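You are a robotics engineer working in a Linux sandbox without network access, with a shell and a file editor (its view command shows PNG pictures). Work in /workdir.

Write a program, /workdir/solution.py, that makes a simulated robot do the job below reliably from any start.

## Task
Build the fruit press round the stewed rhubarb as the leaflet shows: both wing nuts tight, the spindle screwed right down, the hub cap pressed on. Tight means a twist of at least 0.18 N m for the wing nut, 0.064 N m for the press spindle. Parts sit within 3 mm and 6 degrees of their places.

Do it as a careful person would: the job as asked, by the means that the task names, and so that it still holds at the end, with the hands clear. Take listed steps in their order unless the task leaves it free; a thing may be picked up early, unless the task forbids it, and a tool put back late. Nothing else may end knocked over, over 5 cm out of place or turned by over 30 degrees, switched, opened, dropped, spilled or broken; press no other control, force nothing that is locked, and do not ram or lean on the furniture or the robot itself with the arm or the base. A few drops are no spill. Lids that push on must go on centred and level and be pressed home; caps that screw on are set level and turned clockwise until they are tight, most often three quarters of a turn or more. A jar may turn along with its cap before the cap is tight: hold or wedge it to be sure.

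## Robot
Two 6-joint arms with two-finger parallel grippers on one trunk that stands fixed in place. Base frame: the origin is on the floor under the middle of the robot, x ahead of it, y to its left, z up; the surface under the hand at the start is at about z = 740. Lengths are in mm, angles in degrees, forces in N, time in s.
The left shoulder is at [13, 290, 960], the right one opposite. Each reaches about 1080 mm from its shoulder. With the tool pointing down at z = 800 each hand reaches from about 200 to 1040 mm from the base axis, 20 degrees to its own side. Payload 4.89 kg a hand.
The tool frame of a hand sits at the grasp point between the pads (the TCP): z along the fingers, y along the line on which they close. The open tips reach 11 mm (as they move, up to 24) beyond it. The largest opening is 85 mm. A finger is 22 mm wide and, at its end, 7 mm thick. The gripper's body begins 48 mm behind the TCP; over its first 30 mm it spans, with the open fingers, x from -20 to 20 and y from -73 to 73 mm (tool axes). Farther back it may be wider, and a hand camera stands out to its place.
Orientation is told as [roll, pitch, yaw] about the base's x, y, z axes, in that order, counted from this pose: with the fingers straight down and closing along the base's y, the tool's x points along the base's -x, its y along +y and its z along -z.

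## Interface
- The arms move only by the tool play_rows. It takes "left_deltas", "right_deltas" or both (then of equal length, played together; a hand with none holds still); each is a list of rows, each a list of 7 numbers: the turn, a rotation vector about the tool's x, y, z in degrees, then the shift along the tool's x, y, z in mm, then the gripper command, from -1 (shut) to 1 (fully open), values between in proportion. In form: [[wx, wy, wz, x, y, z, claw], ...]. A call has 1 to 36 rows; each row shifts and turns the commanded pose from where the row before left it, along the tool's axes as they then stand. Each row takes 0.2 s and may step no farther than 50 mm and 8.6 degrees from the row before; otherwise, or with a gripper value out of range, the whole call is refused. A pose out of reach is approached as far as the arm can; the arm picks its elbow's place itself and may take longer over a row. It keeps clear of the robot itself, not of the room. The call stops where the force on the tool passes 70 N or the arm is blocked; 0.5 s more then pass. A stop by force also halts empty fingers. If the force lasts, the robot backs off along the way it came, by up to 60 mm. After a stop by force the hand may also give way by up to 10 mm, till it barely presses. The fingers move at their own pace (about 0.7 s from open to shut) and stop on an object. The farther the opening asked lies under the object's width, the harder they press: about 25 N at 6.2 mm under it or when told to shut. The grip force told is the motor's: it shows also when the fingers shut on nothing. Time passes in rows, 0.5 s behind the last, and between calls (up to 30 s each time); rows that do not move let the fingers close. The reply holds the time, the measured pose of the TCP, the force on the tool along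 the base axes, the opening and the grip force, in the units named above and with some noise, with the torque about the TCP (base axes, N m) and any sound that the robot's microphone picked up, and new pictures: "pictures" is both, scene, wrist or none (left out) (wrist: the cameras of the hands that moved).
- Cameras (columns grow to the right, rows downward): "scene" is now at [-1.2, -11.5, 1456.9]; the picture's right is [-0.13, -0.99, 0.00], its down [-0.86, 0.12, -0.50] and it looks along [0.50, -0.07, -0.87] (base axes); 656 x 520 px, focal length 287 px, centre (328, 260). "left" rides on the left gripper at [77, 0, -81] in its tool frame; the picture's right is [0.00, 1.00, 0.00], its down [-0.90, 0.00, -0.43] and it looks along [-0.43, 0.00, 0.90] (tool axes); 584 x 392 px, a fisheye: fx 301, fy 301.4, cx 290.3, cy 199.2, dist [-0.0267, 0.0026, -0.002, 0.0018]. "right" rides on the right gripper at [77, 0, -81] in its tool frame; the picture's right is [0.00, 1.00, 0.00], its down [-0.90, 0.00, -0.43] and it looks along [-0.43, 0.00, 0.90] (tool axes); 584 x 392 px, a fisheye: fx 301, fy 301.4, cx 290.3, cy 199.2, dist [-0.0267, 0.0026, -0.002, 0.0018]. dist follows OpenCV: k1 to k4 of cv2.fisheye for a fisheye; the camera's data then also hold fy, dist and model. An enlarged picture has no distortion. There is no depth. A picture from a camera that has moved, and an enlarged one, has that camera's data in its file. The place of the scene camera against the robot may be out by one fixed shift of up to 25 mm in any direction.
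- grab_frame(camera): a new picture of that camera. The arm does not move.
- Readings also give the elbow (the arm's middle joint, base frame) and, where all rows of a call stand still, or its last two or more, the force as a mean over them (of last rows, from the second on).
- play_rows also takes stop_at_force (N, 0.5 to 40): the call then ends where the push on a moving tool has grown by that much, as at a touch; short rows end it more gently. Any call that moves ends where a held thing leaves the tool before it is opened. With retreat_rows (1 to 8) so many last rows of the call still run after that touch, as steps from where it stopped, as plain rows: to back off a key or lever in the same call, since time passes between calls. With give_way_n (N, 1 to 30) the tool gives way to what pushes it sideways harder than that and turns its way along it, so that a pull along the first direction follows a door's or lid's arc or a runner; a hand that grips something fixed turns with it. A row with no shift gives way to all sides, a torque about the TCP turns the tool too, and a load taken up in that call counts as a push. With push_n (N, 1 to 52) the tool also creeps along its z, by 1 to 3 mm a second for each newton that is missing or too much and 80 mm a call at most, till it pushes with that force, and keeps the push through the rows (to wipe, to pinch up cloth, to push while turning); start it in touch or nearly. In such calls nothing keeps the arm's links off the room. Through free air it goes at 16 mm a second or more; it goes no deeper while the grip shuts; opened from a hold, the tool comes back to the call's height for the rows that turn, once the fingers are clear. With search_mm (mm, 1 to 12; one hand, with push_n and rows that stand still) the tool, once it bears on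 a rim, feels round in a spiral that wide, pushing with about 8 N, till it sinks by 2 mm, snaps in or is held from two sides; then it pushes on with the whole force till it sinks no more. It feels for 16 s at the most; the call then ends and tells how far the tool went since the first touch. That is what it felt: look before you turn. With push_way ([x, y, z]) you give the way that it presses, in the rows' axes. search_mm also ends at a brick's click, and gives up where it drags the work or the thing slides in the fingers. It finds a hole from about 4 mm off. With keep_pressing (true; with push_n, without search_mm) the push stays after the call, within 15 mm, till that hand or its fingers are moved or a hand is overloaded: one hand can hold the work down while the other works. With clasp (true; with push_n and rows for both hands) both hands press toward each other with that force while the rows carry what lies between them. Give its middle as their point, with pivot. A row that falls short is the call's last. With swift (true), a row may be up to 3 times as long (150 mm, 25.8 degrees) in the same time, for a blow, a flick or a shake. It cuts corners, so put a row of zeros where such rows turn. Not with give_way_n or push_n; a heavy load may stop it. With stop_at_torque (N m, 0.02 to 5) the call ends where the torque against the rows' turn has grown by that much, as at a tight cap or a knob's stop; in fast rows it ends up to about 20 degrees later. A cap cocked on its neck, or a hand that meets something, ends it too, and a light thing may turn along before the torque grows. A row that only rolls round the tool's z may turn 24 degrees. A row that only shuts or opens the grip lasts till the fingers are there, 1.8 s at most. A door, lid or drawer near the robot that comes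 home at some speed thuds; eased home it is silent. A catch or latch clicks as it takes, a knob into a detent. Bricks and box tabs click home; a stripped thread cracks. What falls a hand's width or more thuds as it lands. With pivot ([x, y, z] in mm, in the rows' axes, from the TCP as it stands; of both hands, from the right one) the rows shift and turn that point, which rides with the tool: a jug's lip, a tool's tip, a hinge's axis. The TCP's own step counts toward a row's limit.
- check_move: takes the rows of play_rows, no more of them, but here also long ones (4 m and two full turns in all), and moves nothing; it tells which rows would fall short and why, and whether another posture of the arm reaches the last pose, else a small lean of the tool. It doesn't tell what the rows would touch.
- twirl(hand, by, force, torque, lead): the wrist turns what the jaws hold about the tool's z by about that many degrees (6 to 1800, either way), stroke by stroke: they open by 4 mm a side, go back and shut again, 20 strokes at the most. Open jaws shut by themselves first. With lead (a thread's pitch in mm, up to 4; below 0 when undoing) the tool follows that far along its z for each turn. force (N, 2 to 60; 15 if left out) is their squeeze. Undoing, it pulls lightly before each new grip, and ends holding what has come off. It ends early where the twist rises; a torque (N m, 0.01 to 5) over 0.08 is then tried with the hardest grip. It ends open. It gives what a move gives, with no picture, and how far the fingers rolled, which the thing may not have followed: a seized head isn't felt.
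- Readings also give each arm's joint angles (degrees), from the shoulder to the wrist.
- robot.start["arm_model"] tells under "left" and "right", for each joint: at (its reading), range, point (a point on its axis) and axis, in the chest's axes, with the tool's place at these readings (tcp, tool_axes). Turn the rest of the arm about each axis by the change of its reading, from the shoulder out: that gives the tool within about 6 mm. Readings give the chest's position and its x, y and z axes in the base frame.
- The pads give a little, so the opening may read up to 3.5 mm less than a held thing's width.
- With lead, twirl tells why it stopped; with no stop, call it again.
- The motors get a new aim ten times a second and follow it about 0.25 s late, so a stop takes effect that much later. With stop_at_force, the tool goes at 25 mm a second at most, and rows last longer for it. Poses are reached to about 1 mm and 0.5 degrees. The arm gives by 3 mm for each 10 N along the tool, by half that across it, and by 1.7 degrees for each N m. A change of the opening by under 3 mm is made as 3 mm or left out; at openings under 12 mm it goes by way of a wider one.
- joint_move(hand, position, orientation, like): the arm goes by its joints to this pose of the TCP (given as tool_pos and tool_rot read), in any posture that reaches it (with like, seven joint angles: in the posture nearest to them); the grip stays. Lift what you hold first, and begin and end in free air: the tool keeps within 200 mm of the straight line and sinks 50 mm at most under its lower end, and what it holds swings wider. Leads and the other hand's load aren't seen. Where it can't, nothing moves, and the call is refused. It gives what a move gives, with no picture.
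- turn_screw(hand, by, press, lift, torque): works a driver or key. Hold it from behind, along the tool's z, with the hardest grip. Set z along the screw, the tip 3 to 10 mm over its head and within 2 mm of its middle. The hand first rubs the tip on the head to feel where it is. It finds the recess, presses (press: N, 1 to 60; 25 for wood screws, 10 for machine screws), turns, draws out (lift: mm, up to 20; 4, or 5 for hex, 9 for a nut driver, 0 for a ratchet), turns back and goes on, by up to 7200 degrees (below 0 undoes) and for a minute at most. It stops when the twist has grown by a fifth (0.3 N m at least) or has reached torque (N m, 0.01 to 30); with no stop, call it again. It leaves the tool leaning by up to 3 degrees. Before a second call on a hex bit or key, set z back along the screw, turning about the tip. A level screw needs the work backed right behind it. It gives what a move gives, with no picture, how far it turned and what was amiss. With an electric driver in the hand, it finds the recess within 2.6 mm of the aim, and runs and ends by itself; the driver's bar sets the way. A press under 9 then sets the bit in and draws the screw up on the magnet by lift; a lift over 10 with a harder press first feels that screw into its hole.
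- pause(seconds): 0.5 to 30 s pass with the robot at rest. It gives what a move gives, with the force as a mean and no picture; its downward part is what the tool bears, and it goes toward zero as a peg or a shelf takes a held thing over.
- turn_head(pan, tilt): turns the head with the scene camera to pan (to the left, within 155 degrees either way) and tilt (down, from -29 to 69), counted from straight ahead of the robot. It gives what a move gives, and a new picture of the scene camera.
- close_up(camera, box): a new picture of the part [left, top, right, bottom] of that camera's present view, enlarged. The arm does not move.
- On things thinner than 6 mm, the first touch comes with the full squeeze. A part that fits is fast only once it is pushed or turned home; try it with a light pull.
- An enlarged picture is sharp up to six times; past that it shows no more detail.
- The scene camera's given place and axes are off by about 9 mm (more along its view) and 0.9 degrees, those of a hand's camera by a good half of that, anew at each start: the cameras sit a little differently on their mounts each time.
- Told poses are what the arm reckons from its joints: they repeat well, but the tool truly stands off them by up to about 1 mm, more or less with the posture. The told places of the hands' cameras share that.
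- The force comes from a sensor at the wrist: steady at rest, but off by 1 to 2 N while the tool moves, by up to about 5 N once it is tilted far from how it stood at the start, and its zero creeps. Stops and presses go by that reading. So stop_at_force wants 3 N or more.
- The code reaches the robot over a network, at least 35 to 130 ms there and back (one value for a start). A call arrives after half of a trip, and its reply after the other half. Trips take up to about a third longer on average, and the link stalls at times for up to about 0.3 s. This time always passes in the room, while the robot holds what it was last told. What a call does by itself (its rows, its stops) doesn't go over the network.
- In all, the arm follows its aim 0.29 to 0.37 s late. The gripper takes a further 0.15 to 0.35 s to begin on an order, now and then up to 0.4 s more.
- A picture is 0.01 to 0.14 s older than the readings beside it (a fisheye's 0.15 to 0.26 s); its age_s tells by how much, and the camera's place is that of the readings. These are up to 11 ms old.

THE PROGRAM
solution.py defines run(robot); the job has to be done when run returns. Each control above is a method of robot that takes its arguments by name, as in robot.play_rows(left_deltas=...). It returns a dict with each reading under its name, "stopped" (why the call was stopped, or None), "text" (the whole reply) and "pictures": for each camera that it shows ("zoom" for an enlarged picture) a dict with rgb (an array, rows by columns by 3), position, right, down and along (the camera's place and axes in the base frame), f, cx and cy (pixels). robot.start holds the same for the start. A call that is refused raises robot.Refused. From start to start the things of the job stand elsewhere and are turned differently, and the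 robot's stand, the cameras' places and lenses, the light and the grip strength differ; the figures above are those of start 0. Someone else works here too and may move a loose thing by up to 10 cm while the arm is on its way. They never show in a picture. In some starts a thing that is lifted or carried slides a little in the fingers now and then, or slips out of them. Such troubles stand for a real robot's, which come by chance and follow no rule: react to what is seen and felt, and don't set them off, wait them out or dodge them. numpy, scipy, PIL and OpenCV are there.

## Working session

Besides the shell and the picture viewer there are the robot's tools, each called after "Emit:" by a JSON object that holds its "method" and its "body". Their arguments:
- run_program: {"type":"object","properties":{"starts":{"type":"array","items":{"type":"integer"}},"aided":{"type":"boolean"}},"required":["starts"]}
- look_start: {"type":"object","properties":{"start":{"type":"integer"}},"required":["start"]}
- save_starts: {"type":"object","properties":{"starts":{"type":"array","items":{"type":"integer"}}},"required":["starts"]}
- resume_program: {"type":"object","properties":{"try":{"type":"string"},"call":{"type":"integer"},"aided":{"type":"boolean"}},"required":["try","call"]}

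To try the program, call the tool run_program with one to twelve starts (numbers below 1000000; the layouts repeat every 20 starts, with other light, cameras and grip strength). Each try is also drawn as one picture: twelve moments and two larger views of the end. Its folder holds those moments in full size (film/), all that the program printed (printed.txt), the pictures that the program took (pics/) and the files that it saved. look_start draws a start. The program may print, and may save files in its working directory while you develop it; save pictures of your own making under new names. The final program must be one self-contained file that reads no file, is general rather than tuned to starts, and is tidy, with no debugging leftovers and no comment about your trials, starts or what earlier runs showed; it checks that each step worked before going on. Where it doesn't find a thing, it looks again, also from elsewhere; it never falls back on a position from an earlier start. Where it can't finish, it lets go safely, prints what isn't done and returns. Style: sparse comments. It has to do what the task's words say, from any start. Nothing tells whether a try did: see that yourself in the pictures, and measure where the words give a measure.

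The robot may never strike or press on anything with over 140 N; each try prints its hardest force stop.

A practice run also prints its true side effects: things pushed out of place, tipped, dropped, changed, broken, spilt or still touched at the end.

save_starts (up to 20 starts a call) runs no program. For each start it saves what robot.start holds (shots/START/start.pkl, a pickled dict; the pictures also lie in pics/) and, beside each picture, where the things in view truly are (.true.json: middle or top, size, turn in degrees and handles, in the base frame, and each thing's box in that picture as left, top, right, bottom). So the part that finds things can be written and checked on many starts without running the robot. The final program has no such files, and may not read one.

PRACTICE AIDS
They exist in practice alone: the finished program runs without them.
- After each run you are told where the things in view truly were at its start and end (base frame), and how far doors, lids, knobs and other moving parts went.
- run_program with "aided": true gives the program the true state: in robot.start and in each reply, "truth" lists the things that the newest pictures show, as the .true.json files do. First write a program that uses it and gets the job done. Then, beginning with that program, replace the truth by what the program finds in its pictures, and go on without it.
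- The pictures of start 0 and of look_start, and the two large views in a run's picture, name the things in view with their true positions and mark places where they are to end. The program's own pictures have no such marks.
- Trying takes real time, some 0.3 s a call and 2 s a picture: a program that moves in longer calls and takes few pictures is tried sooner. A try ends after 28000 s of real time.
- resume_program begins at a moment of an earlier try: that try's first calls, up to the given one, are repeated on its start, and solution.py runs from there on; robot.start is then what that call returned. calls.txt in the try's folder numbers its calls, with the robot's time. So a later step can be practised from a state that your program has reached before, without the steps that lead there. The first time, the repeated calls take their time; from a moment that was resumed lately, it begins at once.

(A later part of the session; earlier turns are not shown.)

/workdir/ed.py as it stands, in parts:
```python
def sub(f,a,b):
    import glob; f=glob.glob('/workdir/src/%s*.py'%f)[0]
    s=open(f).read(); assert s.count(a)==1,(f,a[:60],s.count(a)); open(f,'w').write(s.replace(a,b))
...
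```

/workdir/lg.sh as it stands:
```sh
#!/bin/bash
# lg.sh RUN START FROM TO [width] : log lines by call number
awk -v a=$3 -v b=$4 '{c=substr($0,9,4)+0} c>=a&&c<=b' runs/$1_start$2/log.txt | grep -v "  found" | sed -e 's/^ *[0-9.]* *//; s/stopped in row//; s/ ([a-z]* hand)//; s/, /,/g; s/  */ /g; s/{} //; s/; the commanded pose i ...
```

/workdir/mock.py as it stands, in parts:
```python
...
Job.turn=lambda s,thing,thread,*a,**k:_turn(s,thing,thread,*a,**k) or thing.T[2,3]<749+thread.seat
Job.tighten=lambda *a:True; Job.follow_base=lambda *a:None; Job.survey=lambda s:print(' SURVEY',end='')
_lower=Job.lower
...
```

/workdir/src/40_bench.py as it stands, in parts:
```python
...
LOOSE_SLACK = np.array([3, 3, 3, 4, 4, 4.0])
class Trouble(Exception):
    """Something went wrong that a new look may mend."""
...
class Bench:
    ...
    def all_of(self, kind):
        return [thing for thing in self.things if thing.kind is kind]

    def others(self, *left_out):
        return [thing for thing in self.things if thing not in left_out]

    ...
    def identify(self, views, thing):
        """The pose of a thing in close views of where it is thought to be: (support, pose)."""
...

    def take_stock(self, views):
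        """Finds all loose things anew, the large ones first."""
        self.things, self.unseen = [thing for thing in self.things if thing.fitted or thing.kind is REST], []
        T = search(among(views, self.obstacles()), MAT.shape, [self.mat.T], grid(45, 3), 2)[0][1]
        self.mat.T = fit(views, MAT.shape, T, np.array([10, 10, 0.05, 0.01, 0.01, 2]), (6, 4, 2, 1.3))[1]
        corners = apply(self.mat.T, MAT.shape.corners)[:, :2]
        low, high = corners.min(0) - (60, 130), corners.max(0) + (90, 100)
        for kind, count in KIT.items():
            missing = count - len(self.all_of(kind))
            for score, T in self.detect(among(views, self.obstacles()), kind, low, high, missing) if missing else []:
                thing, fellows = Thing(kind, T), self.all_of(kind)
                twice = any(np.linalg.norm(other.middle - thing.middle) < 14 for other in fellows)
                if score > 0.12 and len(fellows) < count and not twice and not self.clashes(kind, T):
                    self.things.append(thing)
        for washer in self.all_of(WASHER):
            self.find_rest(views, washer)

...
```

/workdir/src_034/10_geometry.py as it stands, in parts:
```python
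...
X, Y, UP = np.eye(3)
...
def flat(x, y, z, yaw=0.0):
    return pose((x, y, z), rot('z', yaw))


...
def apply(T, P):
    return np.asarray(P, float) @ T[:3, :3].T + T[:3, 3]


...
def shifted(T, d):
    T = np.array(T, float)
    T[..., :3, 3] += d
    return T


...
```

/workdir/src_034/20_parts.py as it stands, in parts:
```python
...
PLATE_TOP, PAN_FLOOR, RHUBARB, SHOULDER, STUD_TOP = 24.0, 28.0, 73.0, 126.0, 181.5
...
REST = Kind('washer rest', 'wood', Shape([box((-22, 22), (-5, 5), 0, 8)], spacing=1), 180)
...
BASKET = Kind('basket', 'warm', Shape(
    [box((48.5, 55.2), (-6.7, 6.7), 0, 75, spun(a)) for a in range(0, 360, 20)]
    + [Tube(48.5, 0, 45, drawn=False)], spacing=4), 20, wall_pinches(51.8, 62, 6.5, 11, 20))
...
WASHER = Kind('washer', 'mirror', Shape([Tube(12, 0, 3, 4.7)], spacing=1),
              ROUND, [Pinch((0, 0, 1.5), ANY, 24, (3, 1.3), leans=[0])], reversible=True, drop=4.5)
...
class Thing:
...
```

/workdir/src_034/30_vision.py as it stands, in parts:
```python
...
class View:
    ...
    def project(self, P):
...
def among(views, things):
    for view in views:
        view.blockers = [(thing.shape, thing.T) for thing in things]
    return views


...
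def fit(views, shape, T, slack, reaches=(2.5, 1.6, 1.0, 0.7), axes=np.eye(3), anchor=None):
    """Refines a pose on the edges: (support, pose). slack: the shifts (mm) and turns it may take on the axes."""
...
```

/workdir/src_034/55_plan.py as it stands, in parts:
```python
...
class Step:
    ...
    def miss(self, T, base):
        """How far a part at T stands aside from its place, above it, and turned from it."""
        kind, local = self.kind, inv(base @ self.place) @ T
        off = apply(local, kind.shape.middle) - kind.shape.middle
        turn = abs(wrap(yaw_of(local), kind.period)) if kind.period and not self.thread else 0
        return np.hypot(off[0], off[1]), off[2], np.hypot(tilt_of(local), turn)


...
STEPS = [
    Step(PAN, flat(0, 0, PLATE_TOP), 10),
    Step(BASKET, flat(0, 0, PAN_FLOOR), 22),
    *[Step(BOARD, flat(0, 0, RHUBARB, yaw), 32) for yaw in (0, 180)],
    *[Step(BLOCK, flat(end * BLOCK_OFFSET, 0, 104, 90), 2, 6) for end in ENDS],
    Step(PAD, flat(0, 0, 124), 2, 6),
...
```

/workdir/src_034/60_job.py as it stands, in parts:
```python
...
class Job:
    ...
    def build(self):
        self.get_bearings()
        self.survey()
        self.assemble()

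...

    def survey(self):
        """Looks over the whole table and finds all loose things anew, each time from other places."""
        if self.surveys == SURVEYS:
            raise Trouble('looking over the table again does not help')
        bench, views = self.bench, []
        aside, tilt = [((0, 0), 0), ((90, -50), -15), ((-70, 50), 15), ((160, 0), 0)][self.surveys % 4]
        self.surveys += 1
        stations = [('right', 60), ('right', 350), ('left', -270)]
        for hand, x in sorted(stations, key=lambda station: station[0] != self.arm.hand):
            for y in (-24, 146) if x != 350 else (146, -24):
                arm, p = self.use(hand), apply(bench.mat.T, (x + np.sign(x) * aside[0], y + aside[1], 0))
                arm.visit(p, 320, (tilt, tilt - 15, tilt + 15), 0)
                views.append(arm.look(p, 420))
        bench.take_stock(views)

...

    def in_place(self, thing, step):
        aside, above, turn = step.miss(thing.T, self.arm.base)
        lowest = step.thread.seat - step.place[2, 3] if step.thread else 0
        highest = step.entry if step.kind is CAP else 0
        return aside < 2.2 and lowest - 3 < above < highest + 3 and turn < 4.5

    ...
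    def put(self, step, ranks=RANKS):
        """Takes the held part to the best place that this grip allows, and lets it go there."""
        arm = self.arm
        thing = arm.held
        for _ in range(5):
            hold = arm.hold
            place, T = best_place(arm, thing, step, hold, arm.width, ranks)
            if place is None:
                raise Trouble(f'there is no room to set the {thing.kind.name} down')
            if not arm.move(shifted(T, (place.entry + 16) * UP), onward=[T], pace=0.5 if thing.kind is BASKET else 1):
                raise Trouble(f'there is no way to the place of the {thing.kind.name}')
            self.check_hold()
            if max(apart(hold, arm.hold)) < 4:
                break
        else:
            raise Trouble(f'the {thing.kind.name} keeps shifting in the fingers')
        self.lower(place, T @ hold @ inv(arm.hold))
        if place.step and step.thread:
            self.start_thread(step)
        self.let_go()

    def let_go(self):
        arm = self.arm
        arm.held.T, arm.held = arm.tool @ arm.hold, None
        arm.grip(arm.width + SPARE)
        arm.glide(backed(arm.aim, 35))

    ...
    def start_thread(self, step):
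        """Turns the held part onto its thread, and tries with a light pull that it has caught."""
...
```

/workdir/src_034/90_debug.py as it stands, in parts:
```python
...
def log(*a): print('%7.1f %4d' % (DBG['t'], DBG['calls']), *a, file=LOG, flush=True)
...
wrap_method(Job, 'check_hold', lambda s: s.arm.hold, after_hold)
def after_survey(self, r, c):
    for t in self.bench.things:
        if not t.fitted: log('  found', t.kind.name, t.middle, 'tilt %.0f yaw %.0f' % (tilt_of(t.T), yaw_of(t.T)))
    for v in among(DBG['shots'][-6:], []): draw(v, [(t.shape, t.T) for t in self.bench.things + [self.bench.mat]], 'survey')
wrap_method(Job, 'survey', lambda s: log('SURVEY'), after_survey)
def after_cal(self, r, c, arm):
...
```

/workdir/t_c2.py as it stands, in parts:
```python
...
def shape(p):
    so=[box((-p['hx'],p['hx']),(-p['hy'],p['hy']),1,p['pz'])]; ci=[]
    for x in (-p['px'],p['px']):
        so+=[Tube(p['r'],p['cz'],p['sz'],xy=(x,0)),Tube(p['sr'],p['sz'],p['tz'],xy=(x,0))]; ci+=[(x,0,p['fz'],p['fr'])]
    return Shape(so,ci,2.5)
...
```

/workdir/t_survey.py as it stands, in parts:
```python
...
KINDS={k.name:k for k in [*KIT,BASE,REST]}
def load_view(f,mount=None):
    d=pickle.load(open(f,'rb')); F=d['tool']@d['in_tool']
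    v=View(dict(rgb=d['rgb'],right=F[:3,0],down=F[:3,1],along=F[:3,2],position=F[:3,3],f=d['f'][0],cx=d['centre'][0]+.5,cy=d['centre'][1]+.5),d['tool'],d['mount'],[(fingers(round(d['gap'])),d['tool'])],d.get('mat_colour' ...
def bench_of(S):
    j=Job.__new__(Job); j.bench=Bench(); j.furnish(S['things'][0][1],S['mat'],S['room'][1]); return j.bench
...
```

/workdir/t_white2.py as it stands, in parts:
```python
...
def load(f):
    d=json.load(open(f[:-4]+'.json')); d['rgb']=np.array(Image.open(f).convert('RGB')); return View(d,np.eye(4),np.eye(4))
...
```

View /workdir/pics/m.png

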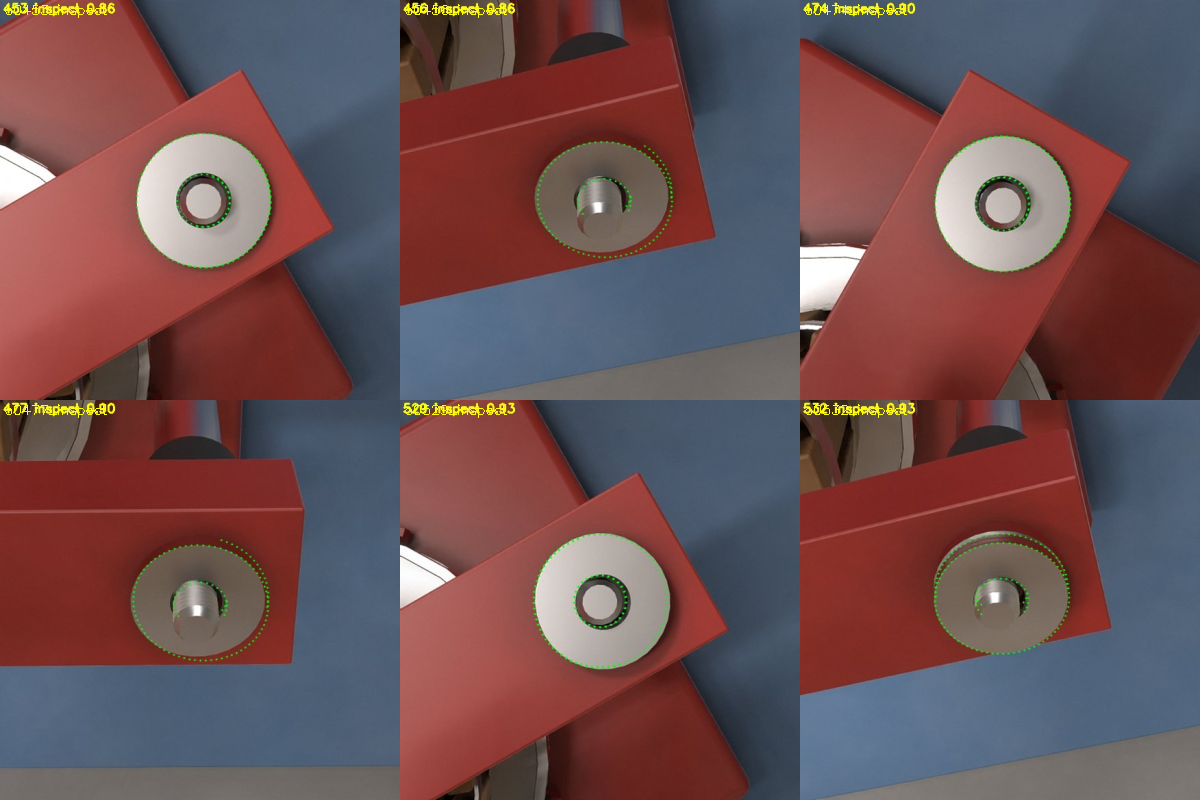

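```bash
cd /workdir && cp -r src src_038 && python3 - <<'E'
from ed import *
sub('60',"""            self.start_thread(step)
        self.let_go()
""","""            self.start_thread(step)
        self.let_go()
        if place.step:
            fall = np.clip(step.miss(thing.T, arm.base)[1], 0, thing.kind.drop)
            thing.T = shifted(thing.T, -fall * UP)
""")
sub('60',"""    def in_place(self, thing, step):
""","""    def in_place(self, thing, step):
        \"\"\"A washer's slant is hard to make out, and its nut will press it flat.\"\"\"
""")
sub('60',"highest + 3 and turn < 4.5","highest + 3 and turn < (10 if step.kind is WASHER else 4.5)")
sub('60',"""    def survey(self):
        \"\"\"Looks over the whole table and finds all loose things anew, each time from other places.\"\"\"""","""    def survey(self, known=None):
        \"\"\"Looks over the whole table, each time from other places, for all loose things but the known one.\"\"\"""")
sub('60',"bench.take_stock(views)","bench.take_stock(views, known)")
sub('60',"""            self.survey()
            raise Trouble(f'there is no way to grip""","""            self.survey(thing)
            raise Trouble(f'there is no way to grip""")
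sub('40',"""    def take_stock(self, views):
        \"\"\"Finds all loose things anew, the large ones first.\"\"\"
        self.things, self.unseen = [thing for thing in self.things if thing.fitted or thing.kind is REST], []
""","""    def take_stock(self, views, known=None):
        \"\"\"Finds the loose things anew, the large ones first.\"\"\"
        self.things = [thing for thing in self.things if thing.fitted or thing.kind is REST or thing is known]
        self.unseen = []
""")
E
sed -i "s/wrap_method(Job, 'survey', lambda s: log('SURVEY'), after_survey)/wrap_method(Job, 'survey', lambda s, *a: log('SURVEY'), after_survey)/; s/def after_survey(self, r, c):/def after_survey(self, r, c, *a):/" src/90_debug.py; sed -i "s/Job.survey=lambda s:print/Job.survey=lambda s,*a:print/" mock.py; grep -n "survey" src/90_debug.py | cut -c1-140; cat t_insp.py; sed -n 1,14p t_survey.py
```

```text
71:def after_survey(self, r, c, *a):
74:    for v in among(DBG['shots'][-6:], []): draw(v, [(t.shape, t.T) for t in self.bench.things + [self.bench.mat]], 'survey')
75:wrap_method(Job, 'survey', lambda s, *a: log('SURVEY'), after_survey)
82:    return dict(things=ts(job.bench.things), room=[t.T for t in job.bench.room], mat=job.bench.mat.T, done=job.done, colours={h: a.mat_co
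107:    self.done, self.arm, self.surveys = S['done'], self.arms[S['hand']], S['surveys']
"""t_insp.py RUNGLOB kindword... : replay the inspections with the present code"""
from t_survey import *
import re
for d in sorted(glob.glob('runs/%s'%sys.argv[1])):
    S=pickle.load(open(d+'/state00.pkl','rb')); files=sorted(glob.glob(d+'/v*.pkl'))
    for line in open(d+'/log.txt'):
        m=re.match(r'\s*[\d.]+\s+(\d+) inspect (.*?) (-?\d\.\d\d) \[(.*?)\] tilt ([\d.]+) yaw (-?[\d.]+) moved ([\d.]+) ([\d.]+)',line)
        if not m or m[2].split()[-1] not in sys.argv[2:]: continue
        c=int(m[1]); kind=KINDS[m[2]]; i=files.index(d+'/v%04d.pkl'%c)
        only=[int(a) for a in sys.argv[2:] if a.isdigit()]
        if only and c not in only: continue
        if 'bad' in sys.argv and float(m[3])>0.8: continue
        views=[load_view(f) for f in files[i-1:i+1]]; v=views[0]; b=bench_of(S); b.unseen=[]; b.mat.T=v.d['mat']; b.things=[]
        for n,T,fitted in v.d['things']: b.things.append(Thing(KINDS[n],T)); b.things[-1].fitted=fitted
        b.base=b.things[0]
        thing=min(b.all_of(kind),key=lambda t:np.linalg.norm(v.project(t.middle)-v.size/2))
        t0=time.time(); share,T=b.identify(among(views,b.others(thing)),thing)
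        old=np.array(m[4].split(),float); dp=np.linalg.norm(T[:3,3]-old)
        diff=dp>1.5 or abs(share-float(m[3]))>0.05
        if diff or share<0.8 or 'all' in sys.argv:
            print(d[-2:],c,kind.name,'old',m[3],old,'t',m[5],'y',m[6],'| new %.2f'%share,T[:3,3].round(1),'t %.0f y %.0f r %.0f'%(tilt_of(T),yaw_of(T),np.degrees(np.arcsin(T[2,0]))),'DIFF' if diff else '','%.1fs'%(time.time()-t0),flush=True)
            if 'draw' in sys.argv: sheet([overlay(x,[(kind.shape,T)]) for x in views],'pics/i%s_%d.png'%(d[-2:],c),2,300)
"""python3 t_survey.py runglob [verbose kinds]: redo the survey offline and compare with truth"""
from mock import *
KINDS={k.name:k for k in [*KIT,BASE,REST]}
def load_view(f,mount=None):
    d=pickle.load(open(f,'rb')); F=d['tool']@d['in_tool']
    v=View(dict(rgb=d['rgb'],right=F[:3,0],down=F[:3,1],along=F[:3,2],position=F[:3,3],f=d['f'][0],cx=d['centre'][0]+.5,cy=d['centre'][1]+.5),d['tool'],d['mount'],[(fingers(round(d['gap'])),d['tool'])],d.get('mat_colour',MAT_COLOUR)); v.d=d; v.call=int(f[-8:-4]); return v
def bench_of(S):
    j=Job.__new__(Job); j.bench=Bench(); j.furnish(S['things'][0][1],S['mat'],S['room'][1]); return j.bench
def judge(s,things):
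    tr=truth(s); bad=[]
    for k,n in KIT.items():
        got=[t for t in things if t.kind is k]
        if len(got)<n: bad.append('%s missing'%k.name)
        for t in got:
```

```bash
cd /workdir && cp src_038/40_bench.py src/40_bench.py && python3 - <<'E'
from ed import *
sub('60',"""    def survey(self, known=None):
        \"\"\"Looks over the whole table, each time from other places, for all loose things but the known one.\"\"\"""","""    def survey(self):
        \"\"\"Looks over the whole table and finds all loose things anew, each time from other places.\"\"\"""")
sub('60',"bench.take_stock(views, known)","bench.take_stock(views)")
sub('60',"""            self.survey(thing)
""","""            if thing.bottom < self.bench.level + PLATE_TOP - 5:
                self.survey()
""")
E
diff src_038/60_job.py src/60_job.py; cat > t_fall.py <<'E'
from t_survey import *
import re,collections
R=collections.defaultdict(list)
for d in sorted(glob.glob('runs/%s'%sys.argv[1])):
    S=pickle.load(open(d+'/state00.pkl','rb')); files=sorted(glob.glob(d+'/v*.pkl')); armed=False
    for line in open(d+'/log.txt'):
        if '- lower' in line: armed=True
        m=re.match(r'\s*[\d.]+\s+(\d+) inspect (.*?) (-?\d\.\d\d) \[.*miss (\S+) (\S+) (\S+)',line)
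        if not m: continue
        was,armed=armed,False
        if not was or float(m[4])>8 or (len(sys.argv)>2 and m[2].split()[-1] not in sys.argv[2:]): continue
        c=int(m[1]); kind=KINDS[m[2]]; i=files.index(d+'/v%04d.pkl'%c)
        views=[load_view(f) for f in files[i-1:i+1]]; v=views[0]; b=bench_of(S); b.unseen=[]; b.mat.T=v.d['mat']; b.things=[]
        for n,T,fitted in v.d['things']: b.things.append(Thing(KINDS[n],T)); b.things[-1].fitted=fitted
        b.base=b.things[0]; step=STEPS[v.d['done']]
        thing=min(b.all_of(kind),key=lambda t:np.linalg.norm(v.project(t.middle)-v.size/2))
        fall=np.clip(step.miss(thing.T,v.d['base'])[1],0,kind.drop); thing.T=shifted(thing.T,-fall*UP)
        R[kind.name].append(round(float(fall),1))
        if fall<0.1: continue
        share,T=b.identify(among(views,b.others(thing)),thing); new=step.miss(T,v.d['base']); old=np.array(m.groups()[3:],float)
        if np.abs(new-old).max()>0.8 or abs(share-float(m[3]))>0.04: print(d[-3:],c,kind.name,'fall %.1f'%fall,'old',m[3],old,'new %.2f'%share,np.round(new,1),flush=True)
for k,v in R.items(): print(k,len(v),'fall median',np.median(v),'max',max(v))
E
export OMP_NUM_THREADS=1; (timeout 560 python3 t_fall.py '037_*' > o1.txt 2>&1 &); timeout 560 python3 t_fall.py '038_*' > o2.txt 2>&1; sleep 15; cat o1.txt o2.txt
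```

```text
191c191,192
<             self.survey()
---
>             if thing.bottom < self.bench.level + PLATE_TOP - 5:
>                 self.survey()
231a233
>         """A washer's slant is hard to make out, and its nut will press it flat."""
235c237
<         return aside < 2.2 and lowest - 3 < above < highest + 3 and turn < 4.5
---
>         return aside < 2.2 and lowest - 3 < above < highest + 3 and turn < (10 if step.kind is WASHER else 4.5)
372a375,377
>         if place.step:
>             fall = np.clip(step.miss(thing.T, arm.base)[1], 0, thing.kind.drop)
>             thing.T = shifted(thing.T, -fall * UP)
juice pan 12 fall median 0.0 max 0.4
basket 12 fall median 0.0 max 0.0
half-round board 24 fall median 0.0 max 1.4
pressing block 24 fall median 0.0 max 1.2
pressure pad 12 fall median 0.0 max 0.0
spacer collar 24 fall median 0.0 max 0.5
cross beam 12 fall median 0.05 max 0.3
washer 24 fall median 1.25 max 2.6
wing nut 24 fall median 0.0 max 2.1
spindle 12 fall median 0.0 max 0.0
hand wheel 13 fall median 0.0 max 0.2
hub cap 12 fall median 0.2 max 2.2
267 456 washer fall 1.4 old 0.86 [0.3 0.2 5.4] new 0.99 [ 0.2 -0.6  0.5]
juice pan 12 fall median 0.0 max 0.0
basket 12 fall median 0.0 max 0.0
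half-round board 24 fall median 0.0 max 2.5
pressing block 24 fall median 0.0 max 0.0
pressure pad 12 fall median 0.0 max 0.1
spacer collar 24 fall median 0.0 max 0.2
cross beam 12 fall median 0.15 max 1.5
washer 24 fall median 1.25 max 3.9
wing nut 22 fall median 0.0 max 0.1
spindle 11 fall median 0.0 max 0.0
hand wheel 11 fall median 0.0 max 0.0
hub cap 11 fall median 0.5 max 1.4
```

```bash
cd /workdir && grep "calibrated" runs/038_start245/log.txt | cut -c1-170; ./lg.sh 038 245 78 190 175 | grep -v "^[0-9]* \. [lr] [0-9]* \[.*gap 8[45]" | head -90
```

```text
   35.7   21 calibrated left [438.7 -60.  748.9] tilt 0.2 yaw -89.9 mount [-0.8  1.9  1.5] [-0.3 -0.2  0.2] ['0.96', '0.95', '0.98', '0.86', '0.75']
   64.4   39 calibrated right [439.2 -59.8 748.7] tilt 0.1 yaw -90.0 mount [ 2.2 -6.8 -1.3] [-0.1 -0.1 -0.2] ['0.94', '0.95', '0.96', '0.82', '0.93']
78 . l 18 [510.8,-58.4,992.1] [-0.5,-0.3,-89.5] F [0.3,0.4,-1.9] T [-0.04,-0.08,-0.02] gap 3.5 32.2 
79 . l 8 [510.5,-58.6,832.2] [-0.5,-0.3,-89.5] F [0.3,-0.1,-1.4] T [0.03,-0.07,0.0] gap 3.5 32.1 
80 hold 0.70 shift [-0.2 -0.5 0.2] turn [-0.2 0.1 0.3] gap 3.5
80 - lower left
81 . l 3 [511.7,-59.0,823.9] [-0.7,0.3,-89.0] F [0.2,0.1,-1.8] T [-0.01,-0.09,0.0] gap 3.5 32.4 
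82 . l 3 [512.0,-59.0,820.0] [-0.5,-0.3,-89.0] F [0.2,0.3,-1.5] T [-0.04,-0.09,0.0] gap 3.5 32.2 
83 . l 5 {force: 12.0} [511.9,-59.1,804.2] [-0.5,-0.3,-89.0] F [-2.2,2.1,8.7] T [0.01,-0.02,-0.01] gap 3.5 32.4 
84 . l 1 [512.0,-59.0,804.2] [-0.5,-0.3,-89.0] F [0.3,0.1,-0.2] T [0.0,0.05,0.0] gap 12.0 0.2 
85 . l 5 [512.2,-58.7,835.2] [-0.5,-0.3,-89.0] F [0.1,0.3,0.1] T [-0.03,0.02,-0.02] gap 12.0 0.1 
91 inspect juice pan 0.84 [439.5 -59.3 772. ] tilt 0.2 yaw -89.6 moved 1.3 0.6 miss 0.9 -0.9 0.4 roll -0
91 === STEP 1 basket wall 460 cpu 68
97 inspect basket 0.88 [578.7 165.7 747.8] tilt 0.3 yaw 10.1 moved 0.5 0.4 miss 265.3 -28.4 0.4 roll -0
97 - pick left
97 plan left pinch [ -9. -51. 62.] facing 0 lean 0 depth 11 aside 0 basket [578.8 113.7 824.2] tilt 180.0 yaw 0.1
98 . l 1 [620.5,176.9,908.6] [0.1,-9.5,-164.8] F [0.2,0.2,-0.1] T [-0.02,0.03,-0.01] gap 14.4 0.1 
100 . l 7 [578.2,113.8,897.0] [0.1,0.2,-180.0] F [0.4,0.1,0.0] T [-0.01,0.07,-0.02] gap 14.4 0.0 
101 . l 6 [578.1,113.9,856.6] [0.1,0.1,-179.9] F [0.3,0.5,0.1] T [-0.06,0.03,0.01] gap 14.4 0.1 
102 last look 0.72 [578.9 165.4 748.5] tilt 0.1 yaw 10.2 moved 0.3 0.1
103 . l 3 [579.7,113.8,853.6] [0.1,0.1,-179.9] F [0.0,0.2,0.1] T [-0.02,0.01,0.0] gap 14.4 0.1 
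104 . l 8 {force: 3.5} [578.2,113.5,823.6] [0.0,-0.2,-179.6] F [0.2,-0.1,0.1] T [0.02,0.03,0.01] gap 14.4 0.1 
105 . l 1 [578.6,113.5,823.7] [0.0,-0.1,-179.7] F [0.9,0.2,0.3] T [-0.05,0.01,-0.07] gap 9.1 36.1 
106 . l 5 [578.2,113.7,848.6] [0.5,-0.2,-179.6] F [0.1,0.0,-4.8] T [-0.23,0.02,-0.03] gap 9.1 36.3 
107 hold 0.69 shift [-1. -0. 0.7] turn [-0.3 0.3 -1.3] gap 9.1
107 - put left
109 . l 24 [421.3,-109.0,1050.2] [-0.1,-0.7,159.1] F [0.3,0.4,-5.0] T [-0.28,0.15,-0.01] gap 9.1 35.8 
110 . l 11 [421.5,-108.8,890.6] [-0.1,-0.7,159.1] F [0.5,0.0,-4.9] T [-0.24,0.17,0.0] gap 9.1 35.8 
111 hold 0.80 shift [-0.5 0.2 0.2] turn [-0. -0.2 -0.5] gap 9.1
111 - lower left
112 . l 3 [420.6,-107.9,883.8] [-0.3,-0.4,158.6] F [0.5,0.4,-4.9] T [-0.28,0.16,0.0] gap 9.1 35.8 
113 . l 3 [420.6,-108.6,878.8] [-0.3,-0.4,158.6] F [0.2,0.2,-4.6] T [-0.24,0.14,0.01] gap 9.1 35.9 
114 . l 9 {force: 12.0} [420.9,-108.7,851.6] [-0.4,-0.3,158.6] F [0.1,-0.1,-2.3] T [-0.12,0.04,0.01] gap 9.1 35.7 STOP 9: the force on the tool changed by as much as was asked
115 . l 1 [420.9,-108.7,851.6] [-0.4,-0.3,158.6] F [0.4,-0.1,-0.1] T [0.01,0.07,0.01] gap 14.1 0.0 
116 . l 5 [420.9,-108.6,886.8] [-0.4,-0.2,158.6] F [-0.1,0.0,0.0] T [0.0,0.0,-0.03] gap 14.1 0.1 
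123 inspect basket 0.85 [439.1 -60.3 775.9] tilt 0.3 yaw -9.6 moved 0.4 0.2 miss 0.6 -1.0 0.4 roll -0
123 === STEP 2 half-round board wall 525 cpu 74
130 inspect half-round board 0.98 [514.7 313.5 748.3] tilt 0.2 yaw 93.6 moved 0.8 0.9 miss 373.0 -73.1 176.5 roll 0
130 - pick left
130 plan left pinch [ 0. 20. 23.] facing 1 lean 0 depth 7 aside 0 half-round board [494.8 312.2 789.2] tilt 180.0 yaw 93.6
131 . l 1 [522.6,329.0,876.5] [0.0,-9.3,-150.2] F [0.4,0.4,-0.2] T [-0.07,0.04,-0.02] gap 21.1 0.1 
133 . l 13 [495.7,312.3,852.5] [0.1,-0.2,-86.4] F [0.5,0.3,0.1] T [-0.03,0.08,-0.02] gap 21.1 0.0 
134 . l 6 [496.1,312.5,812.5] [0.1,-0.2,-86.5] F [0.8,0.2,0.1] T [-0.03,0.11,0.0] gap 21.1 0.0 
135 last look 0.95 [515.1 313.5 748.7] tilt 0.1 yaw 93.5 moved 0.4 0.2
136 . l 3 [495.1,312.1,809.4] [0.2,0.3,-86.5] F [0.7,0.3,0.0] T [-0.04,0.09,-0.01] gap 21.1 0.0 
137 . l 6 {force: 3.5} [495.2,312.3,788.9] [-0.4,0.0,-86.5] F [0.2,0.0,0.4] T [-0.02,0.03,-0.01] gap 21.1 0.0 
138 . l 1 [495.3,312.4,789.0] [-0.4,-0.1,-86.5] F [0.7,0.5,0.5] T [-0.06,0.03,0.0] gap 14.1 35.6 
139 . l 5 [495.0,312.4,813.9] [-0.4,-0.1,-86.5] F [0.4,0.1,-0.4] T [-0.02,0.07,-0.02] gap 14.1 36.1 
140 hold 0.84 shift [-0. -0.4 -0.1] turn [-0.1 0.3 -0.2] gap 14.1
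140 - put left
142 . l 28 [459.0,-60.5,989.7] [0.1,-0.4,90.0] F [0.5,0.4,-0.6] T [-0.05,0.09,-0.02] gap 14.1 36.1 
143 . l 6 [459.2,-60.8,910.4] [0.1,-0.4,90.0] F [0.4,0.1,-0.1] T [-0.01,0.06,0.0] gap 14.1 35.6 
144 hold 0.78 shift [0. 0.3 0.3] turn [ 0.4 -0.6 0. ] gap 14.1
144 - lower left
145 . l 3 [458.2,-59.4,902.9] [0.1,0.1,90.0] F [0.5,0.5,-0.3] T [-0.06,0.09,0.0] gap 14.1 36.0 
146 . l 3 [459.9,-59.7,898.5] [0.1,0.1,90.0] F [0.4,0.5,-0.3] T [-0.06,0.06,-0.01] gap 14.1 36.5 
147 . l 11 {force: 12.0} [459.8,-59.7,861.7] [-0.1,0.0,90.0] F [0.2,0.2,0.7] T [-0.03,0.07,0.0] gap 14.1 35.5 STOP 11: the force on the tool changed by as much as was asked; t
148 . l 1 [459.8,-59.6,861.7] [0.0,0.5,90.0] F [0.5,0.0,0.4] T [0.0,0.09,-0.01] gap 22.1 0.2 
149 . l 5 [459.4,-59.6,896.7] [0.0,0.5,90.0] F [0.3,0.1,-0.5] T [0.0,0.02,-0.03] gap 22.1 0.1 
155 inspect half-round board 0.95 [439.3 -60.2 820.9] tilt 0.3 yaw -89.8 moved 0.8 0.4 miss 0.5 -1.0 0.2 roll -0
155 === STEP 3 half-round board wall 583 cpu 79
161 inspect half-round board 0.89 [569.2 310.8 748.4] tilt 0.5 yaw -72.1 moved 1.2 0.7 miss 417.0 -72.6 162.3 roll -0
161 - pick left
161 plan left pinch [ 0. 20. 23.] facing 1 lean 0 depth 7 aside 0 half-round board [588.2 316.8 789.2] tilt 180.0 yaw -72.1
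162 . l 1 [591.8,282.0,874.8] [-0.1,-9.3,89.7] F [0.6,0.4,-0.4] T [-0.06,0.1,-0.01] gap 21.6 0.0 
164 . l 7 [589.1,316.4,851.8] [0.0,0.0,107.8] F [0.6,-0.2,0.0] T [0.04,0.08,-0.01] gap 21.6 0.0 
165 . l 6 [589.7,316.2,812.1] [0.0,0.0,107.8] F [0.7,0.1,0.1] T [0.0,0.1,-0.01] gap 21.6 0.2 
166 last look 0.91 [569.5 310.7 748.7] tilt 0.1 yaw -72.4 moved 0.3 0.3
167 . l 3 [588.7,316.4,809.2] [0.0,0.0,107.8] F [0.4,0.3,-0.2] T [-0.05,0.05,-0.01] gap 21.6 0.0 
168 . l 6 {force: 3.5} [588.7,317.3,789.4] [0.0,-0.1,107.3] F [0.0,0.0,0.0] T [0.02,0.01,0.0] gap 21.6 0.1 
169 . l 1 [588.6,317.2,789.4] [0.0,-0.1,107.3] F [-0.2,0.2,0.2] T [-0.02,0.01,0.0] gap 14.1 36.4 
170 . l 5 [588.3,317.0,814.0] [0.0,-0.1,107.3] F [0.5,0.2,-0.5] T [-0.03,0.08,-0.02] gap 14.1 35.8 
171 hold 0.78 shift [-0.1 0. 0.1] turn [-0.2 -0.2 0.6] gap 14.1
171 - put left
173 . l 33 [417.4,-59.0,1010.6] [-0.4,-0.2,-89.6] F [0.5,0.3,-0.8] T [-0.03,0.08,-0.02] gap 14.1 36.4 
174 . l 8 [417.9,-59.0,910.9] [-0.3,-0.2,-89.6] F [0.2,0.0,0.0] T [0.01,0.05,0.0] gap 14.1 35.8 
175 hold 0.82 shift [ 0. -0.5 -0.2] turn [ 0.3 0. -0.5] gap 14.1
175 - lower left
176 . l 3 [419.3,-60.3,903.1] [-0.3,0.3,-90.1] F [0.5,0.2,0.0] T [-0.02,0.08,-0.01] gap 14.1 36.0 
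177 . l 3 [419.0,-60.2,898.5] [-0.3,0.3,-90.1] F [0.5,0.4,-0.2] T [-0.05,0.08,-0.01] gap 14.1 35.8 
178 . l 11 {force: 12.0} [419.7,-60.7,867.0] [-0.2,0.3,-90.1] F [0.7,0.5,0.4] T [-0.07,0.04,0.0] gap 14.1 35.9 STOP 11: the force on the tool changed by as much as was asked; 
179 . l 2 {push_n: 10,search_mm: 4,push_way: [-0.00523596383141958,0.003490603566237813,0.9999801999887297]} [419.9,-59.7,866.1] [0.0,0.1,-90.8] F [-1.6,1.9,8.2] T [0.0,0.09,0
180 . l 3 {force: 12.0} [420.0,-59.9,866.0] [0.1,0.1,-90.4] F [0.5,-0.4,1.8] T [-0.09,-0.02,-0.04] gap 14.1 36.1 STOP 3: the force on the tool changed by as much as was asked;
181 . l 1 [419.9,-59.9,866.1] [0.1,0.1,-90.4] F [0.4,0.1,0.2] T [-0.02,0.07,-0.02] gap 22.1 0.1 
182 . l 5 [420.1,-60.3,900.8] [0.1,0.1,-90.4] F [0.5,0.1,-0.2] T [0.0,0.08,-0.02] gap 22.1 0.1 
188 inspect half-round board 0.97 [439.5 -59.6 821.4] tilt 0.1 yaw 89.7 moved 4.0 0.3 miss 0.7 -0.5 0.5 roll 0
188 === STEP 4 pressing block wall 705 cpu 83
```

```bash
cd /workdir && cat > t_drift.py <<'E'
"""t_drift.py RUNGLOB: where pan/basket/boards are in later inspections"""
from t_survey import *
import re
for d in sorted(glob.glob('runs/%s'%sys.argv[1])):
    S=pickle.load(open(d+'/state00.pkl','rb')); files=sorted(glob.glob(d+'/v*.pkl')); out=[]
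    for line in open(d+'/log.txt'):
        m=re.match(r'\s*[\d.]+\s+(\d+) inspect (.*?) (-?\d\.\d\d) \[.*miss (\S+) (\S+) (\S+)',line)
        if not m or float(m[4])>8 or m[2].split()[-1] not in ('basket','board','block','pad','beam'): continue
        c=int(m[1]); i=files.index(d+'/v%04d.pkl'%c)
        views=[load_view(f) for f in files[i-1:i+1]]; v=views[0]; b=bench_of(S); b.things=[]
        for n,T,fitted in v.d['things']: b.things.append(Thing(KINDS[n],T)); b.things[-1].fitted=fitted
        t=b.all_of(BASKET)[0]; share,T=fit(among(views,b.others(t)),t.shape,t.T,LOOSE_SLACK)
        out.append('%s %.2f %s'%(m[2].split()[-1],share,(apply(T,t.shape.middle)-v.d['base'][:3,3])[:2].round(1)))
    print(d[-4:],' | '.join(out),flush=True)
E
OMP_NUM_THREADS=1 timeout 500 python3 t_drift.py '038_*' | sed 's/  */ /g'; grep -c search_mm runs/03[478]_start*/log.txt runs/027_start*/log.txt | grep -v ":0"
```

```text
t241 basket 0.85 [0.3 0.2] | board 0.86 [0.1 0.3] | board 0.86 [0.3 0.1] | block 0.77 [ 0.3 -0.4] | block 0.86 [ 0.5 -0.4] | pad 0.95 [ 0.2 -0.4] | beam 0.82 [ 0.6 -0.2]
t243 basket 0.86 [-0.3 -0.3] | board 0.83 [-0.4 -0.2] | board 0.83 [-0.4 -0.1] | block 0.77 [-0.5 -0.5] | block 0.80 [-0.3 -0.2] | pad 0.88 [-0.8 0. ] | beam 0.76 [-0.4 -0.6]
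t245 basket 0.85 [ 0.5 -0.5] | board 0.83 [ 0.2 -1.2] | board 0.73 [-1.4 -0.8] | block 0.39 [-0.7 -1. ] | block 0.44 [-0.8 -1.6] | pad 0.48 [-0.5 -1.4] | beam 0.47 [-1. -1.3]
t246 basket 0.84 [0.3 0.1] | board 0.82 [ 0.2 -0.1] | board 0.87 [0.5 0.2] | block 0.82 [ 0.3 -0.5] | block 0.88 [ 0.5 -0.1] | pad 0.94 [ 0.3 -0.6] | beam 0.75 [ 0.9 -0.4]
t248 basket 0.83 [ 1.3 -1.2] | board 0.74 [ 0.8 -1.2] | board 0.79 [ 1.6 -1. ] | block 0.80 [ 1.2 -1.1] | block 0.80 [ 1.3 -0.8] | pad 0.93 [ 1.1 -0.8] | beam 0.83 [ 1.7 -0.7]
t253 basket 0.75 [0.9 0.5] | board 0.67 [0.9 0.1] | board 0.72 [ 1. -0.6] | block 0.83 [ 1. -0.2] | block 0.85 [0.8 0. ] | pad 0.95 [ 0.8 -0.2] | beam 0.79 [1.3 0.1]
t257 basket 0.80 [ 0.6 -0.3] | board 0.72 [-0. -0.4] | board 0.71 [0.8 0.2] | block 0.85 [ 0.3 -0.6] | block 0.86 [ 0.2 -0.4] | pad 0.94 [ 0.2 -0.3] | beam 0.78 [ 0. -0.4]
t258 basket 0.78 [1.3 0.6] | board 0.66 [1.4 0. ] | board 0.75 [1.7 0.6] | block 0.80 [ 1.1 -0.2] | block 0.89 [ 1.2 -0.1] | pad 0.92 [ 1.1 -0.1] | beam 0.82 [ 1.8 -0. ]
t262 basket 0.83 [1. 1.3] | board 0.79 [1.3 1. ] | board 0.76 [1.2 1.2] | block 0.79 [1.3 0.8] | block 0.85 [1.2 1.3] | pad 0.92 [1. 1.2] | beam 0.71 [0.7 1.8]
t267 basket 0.78 [1.7 0.3] | board 0.75 [1.5 0.6] | board 0.79 [1.7 0.4] | block 0.75 [1.8 0.5] | block 0.69 [2.2 0.9] | pad 0.84 [1.6 0.4] | beam 0.76 [2.5 2. ]
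t271 basket 0.73 [0.6 1.2] | board 0.77 [0.6 1.1] | board 0.78 [1.1 1.3] | block 0.81 [1. 1.1] | block 0.87 [0.4 1.5] | pad 0.91 [0.9 1.3] | beam 0.71 [1.3 2. ]
t279 basket 0.77 [1.1 0.7] | board 0.81 [1.4 0.7] | board 0.78 [1.1 0.4] | block 0.83 [ 0.9 -0.1] | block 0.80 [1.1 0.7] | pad 0.94 [1. 0.3] | beam 0.79 [0.7 0.5]
runs/034_start1062/log.txt:1
runs/034_start1067/log.txt:2
runs/034_start1091/log.txt:1
runs/034_start200/log.txt:2
runs/037_start242/log.txt:1
runs/037_start247/log.txt:1
runs/037_start254/log.txt:1
runs/037_start256/log.txt:1
runs/038_start245/log.txt:1
runs/038_start246/log.txt:1
runs/038_start271/log.txt:1
runs/027_start183/log.txt:1
runs/027_start187/log.txt:1
runs/027_start190/log.txt:1
runs/027_start194/log.txt:2
runs/027_start199/log.txt:1
runs/027_start212/log.txt:1
runs/027_start219/log.txt:2
```

```bash
cd /workdir && ls && wc -l src/*.py
```

```text
M0.pkl
bases.pkl
build.py
d6.py
dev.py
ds.py
e.py
e21.py
e22.py
e23.py
e24.py
ed.py
final_028.py
lg.sh
mock.py
mockall.sh
mont.py
o1.txt
o2.txt
o3.txt
o4.txt
pics
runs
sh.sh
shots
solution.py
src
src_018
src_019b
src_020
src_021
src_027
src_028
src_034
src_038
start0
states
states_bak
t_base.py
t_body.py
t_body2.py
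t_body3.py
t_c.py
t_c2.py
t_cal.py
t_cal2.py
t_cand.py
t_cap.py
t_case.py
t_chart.py
t_col.py
t_crop.py
t_d.py
t_dbg.py
t_det.py
t_drift.py
t_env.py
t_f.py
t_fall.py
t_h2.py
t_hold.py
t_hsv.py
t_insp.py
t_log.py
t_mat.py
t_n.py
t_nudge.py
t_nuts.py
t_over.py
t_picks.py
t_plan.py
t_pop.py
t_raw.py
t_res.py
t_resurvey.py
t_s.py
t_sc.py
t_scene2.py
t_seated.py
t_shape.py
t_shape2.py
t_shape3.py
t_shape4.py
t_state.py
t_strip.py
t_stuck.py
t_survey.py
t_survey2.py
t_tight.py
t_top.py
t_track.py
t_truth.py
t_truth2.py
t_white.py
t_white2.py
tune.py
x1.py
x2.py
x3.py
x4.py
x5.py
x6.py
x_body.py
x_grip.py
x_here.py
x_park.py
   260 src/10_geometry.py
    95 src/15_arm.py
   189 src/20_parts.py
   206 src/30_vision.py
   101 src/35_detect.py
    28 src/36_scene.py
   213 src/40_bench.py
   255 src/50_arm.py
   222 src/55_plan.py
   544 src/60_job.py
   117 src/90_debug.py
    55 src/explib.py
    57 src/xarm.py
  2342 total
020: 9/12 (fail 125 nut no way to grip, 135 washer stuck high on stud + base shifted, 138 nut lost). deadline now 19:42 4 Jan
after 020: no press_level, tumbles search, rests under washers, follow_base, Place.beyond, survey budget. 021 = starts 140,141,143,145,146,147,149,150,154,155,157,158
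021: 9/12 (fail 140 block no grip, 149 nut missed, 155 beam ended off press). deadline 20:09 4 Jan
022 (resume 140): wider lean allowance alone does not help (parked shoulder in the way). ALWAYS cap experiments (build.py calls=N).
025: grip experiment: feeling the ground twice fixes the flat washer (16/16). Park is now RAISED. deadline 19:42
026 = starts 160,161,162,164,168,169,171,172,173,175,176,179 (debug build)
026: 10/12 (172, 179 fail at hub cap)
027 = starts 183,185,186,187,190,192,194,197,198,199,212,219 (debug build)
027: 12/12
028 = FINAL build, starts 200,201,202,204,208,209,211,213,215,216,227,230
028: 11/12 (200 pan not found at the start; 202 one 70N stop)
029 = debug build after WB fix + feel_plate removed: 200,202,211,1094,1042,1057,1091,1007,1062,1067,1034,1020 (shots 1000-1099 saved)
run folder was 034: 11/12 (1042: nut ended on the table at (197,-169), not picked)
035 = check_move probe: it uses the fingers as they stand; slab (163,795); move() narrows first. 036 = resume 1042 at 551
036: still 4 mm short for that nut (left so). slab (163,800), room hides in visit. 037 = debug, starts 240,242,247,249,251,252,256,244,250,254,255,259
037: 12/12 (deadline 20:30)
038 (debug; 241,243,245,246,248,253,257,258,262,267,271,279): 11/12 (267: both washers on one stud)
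```

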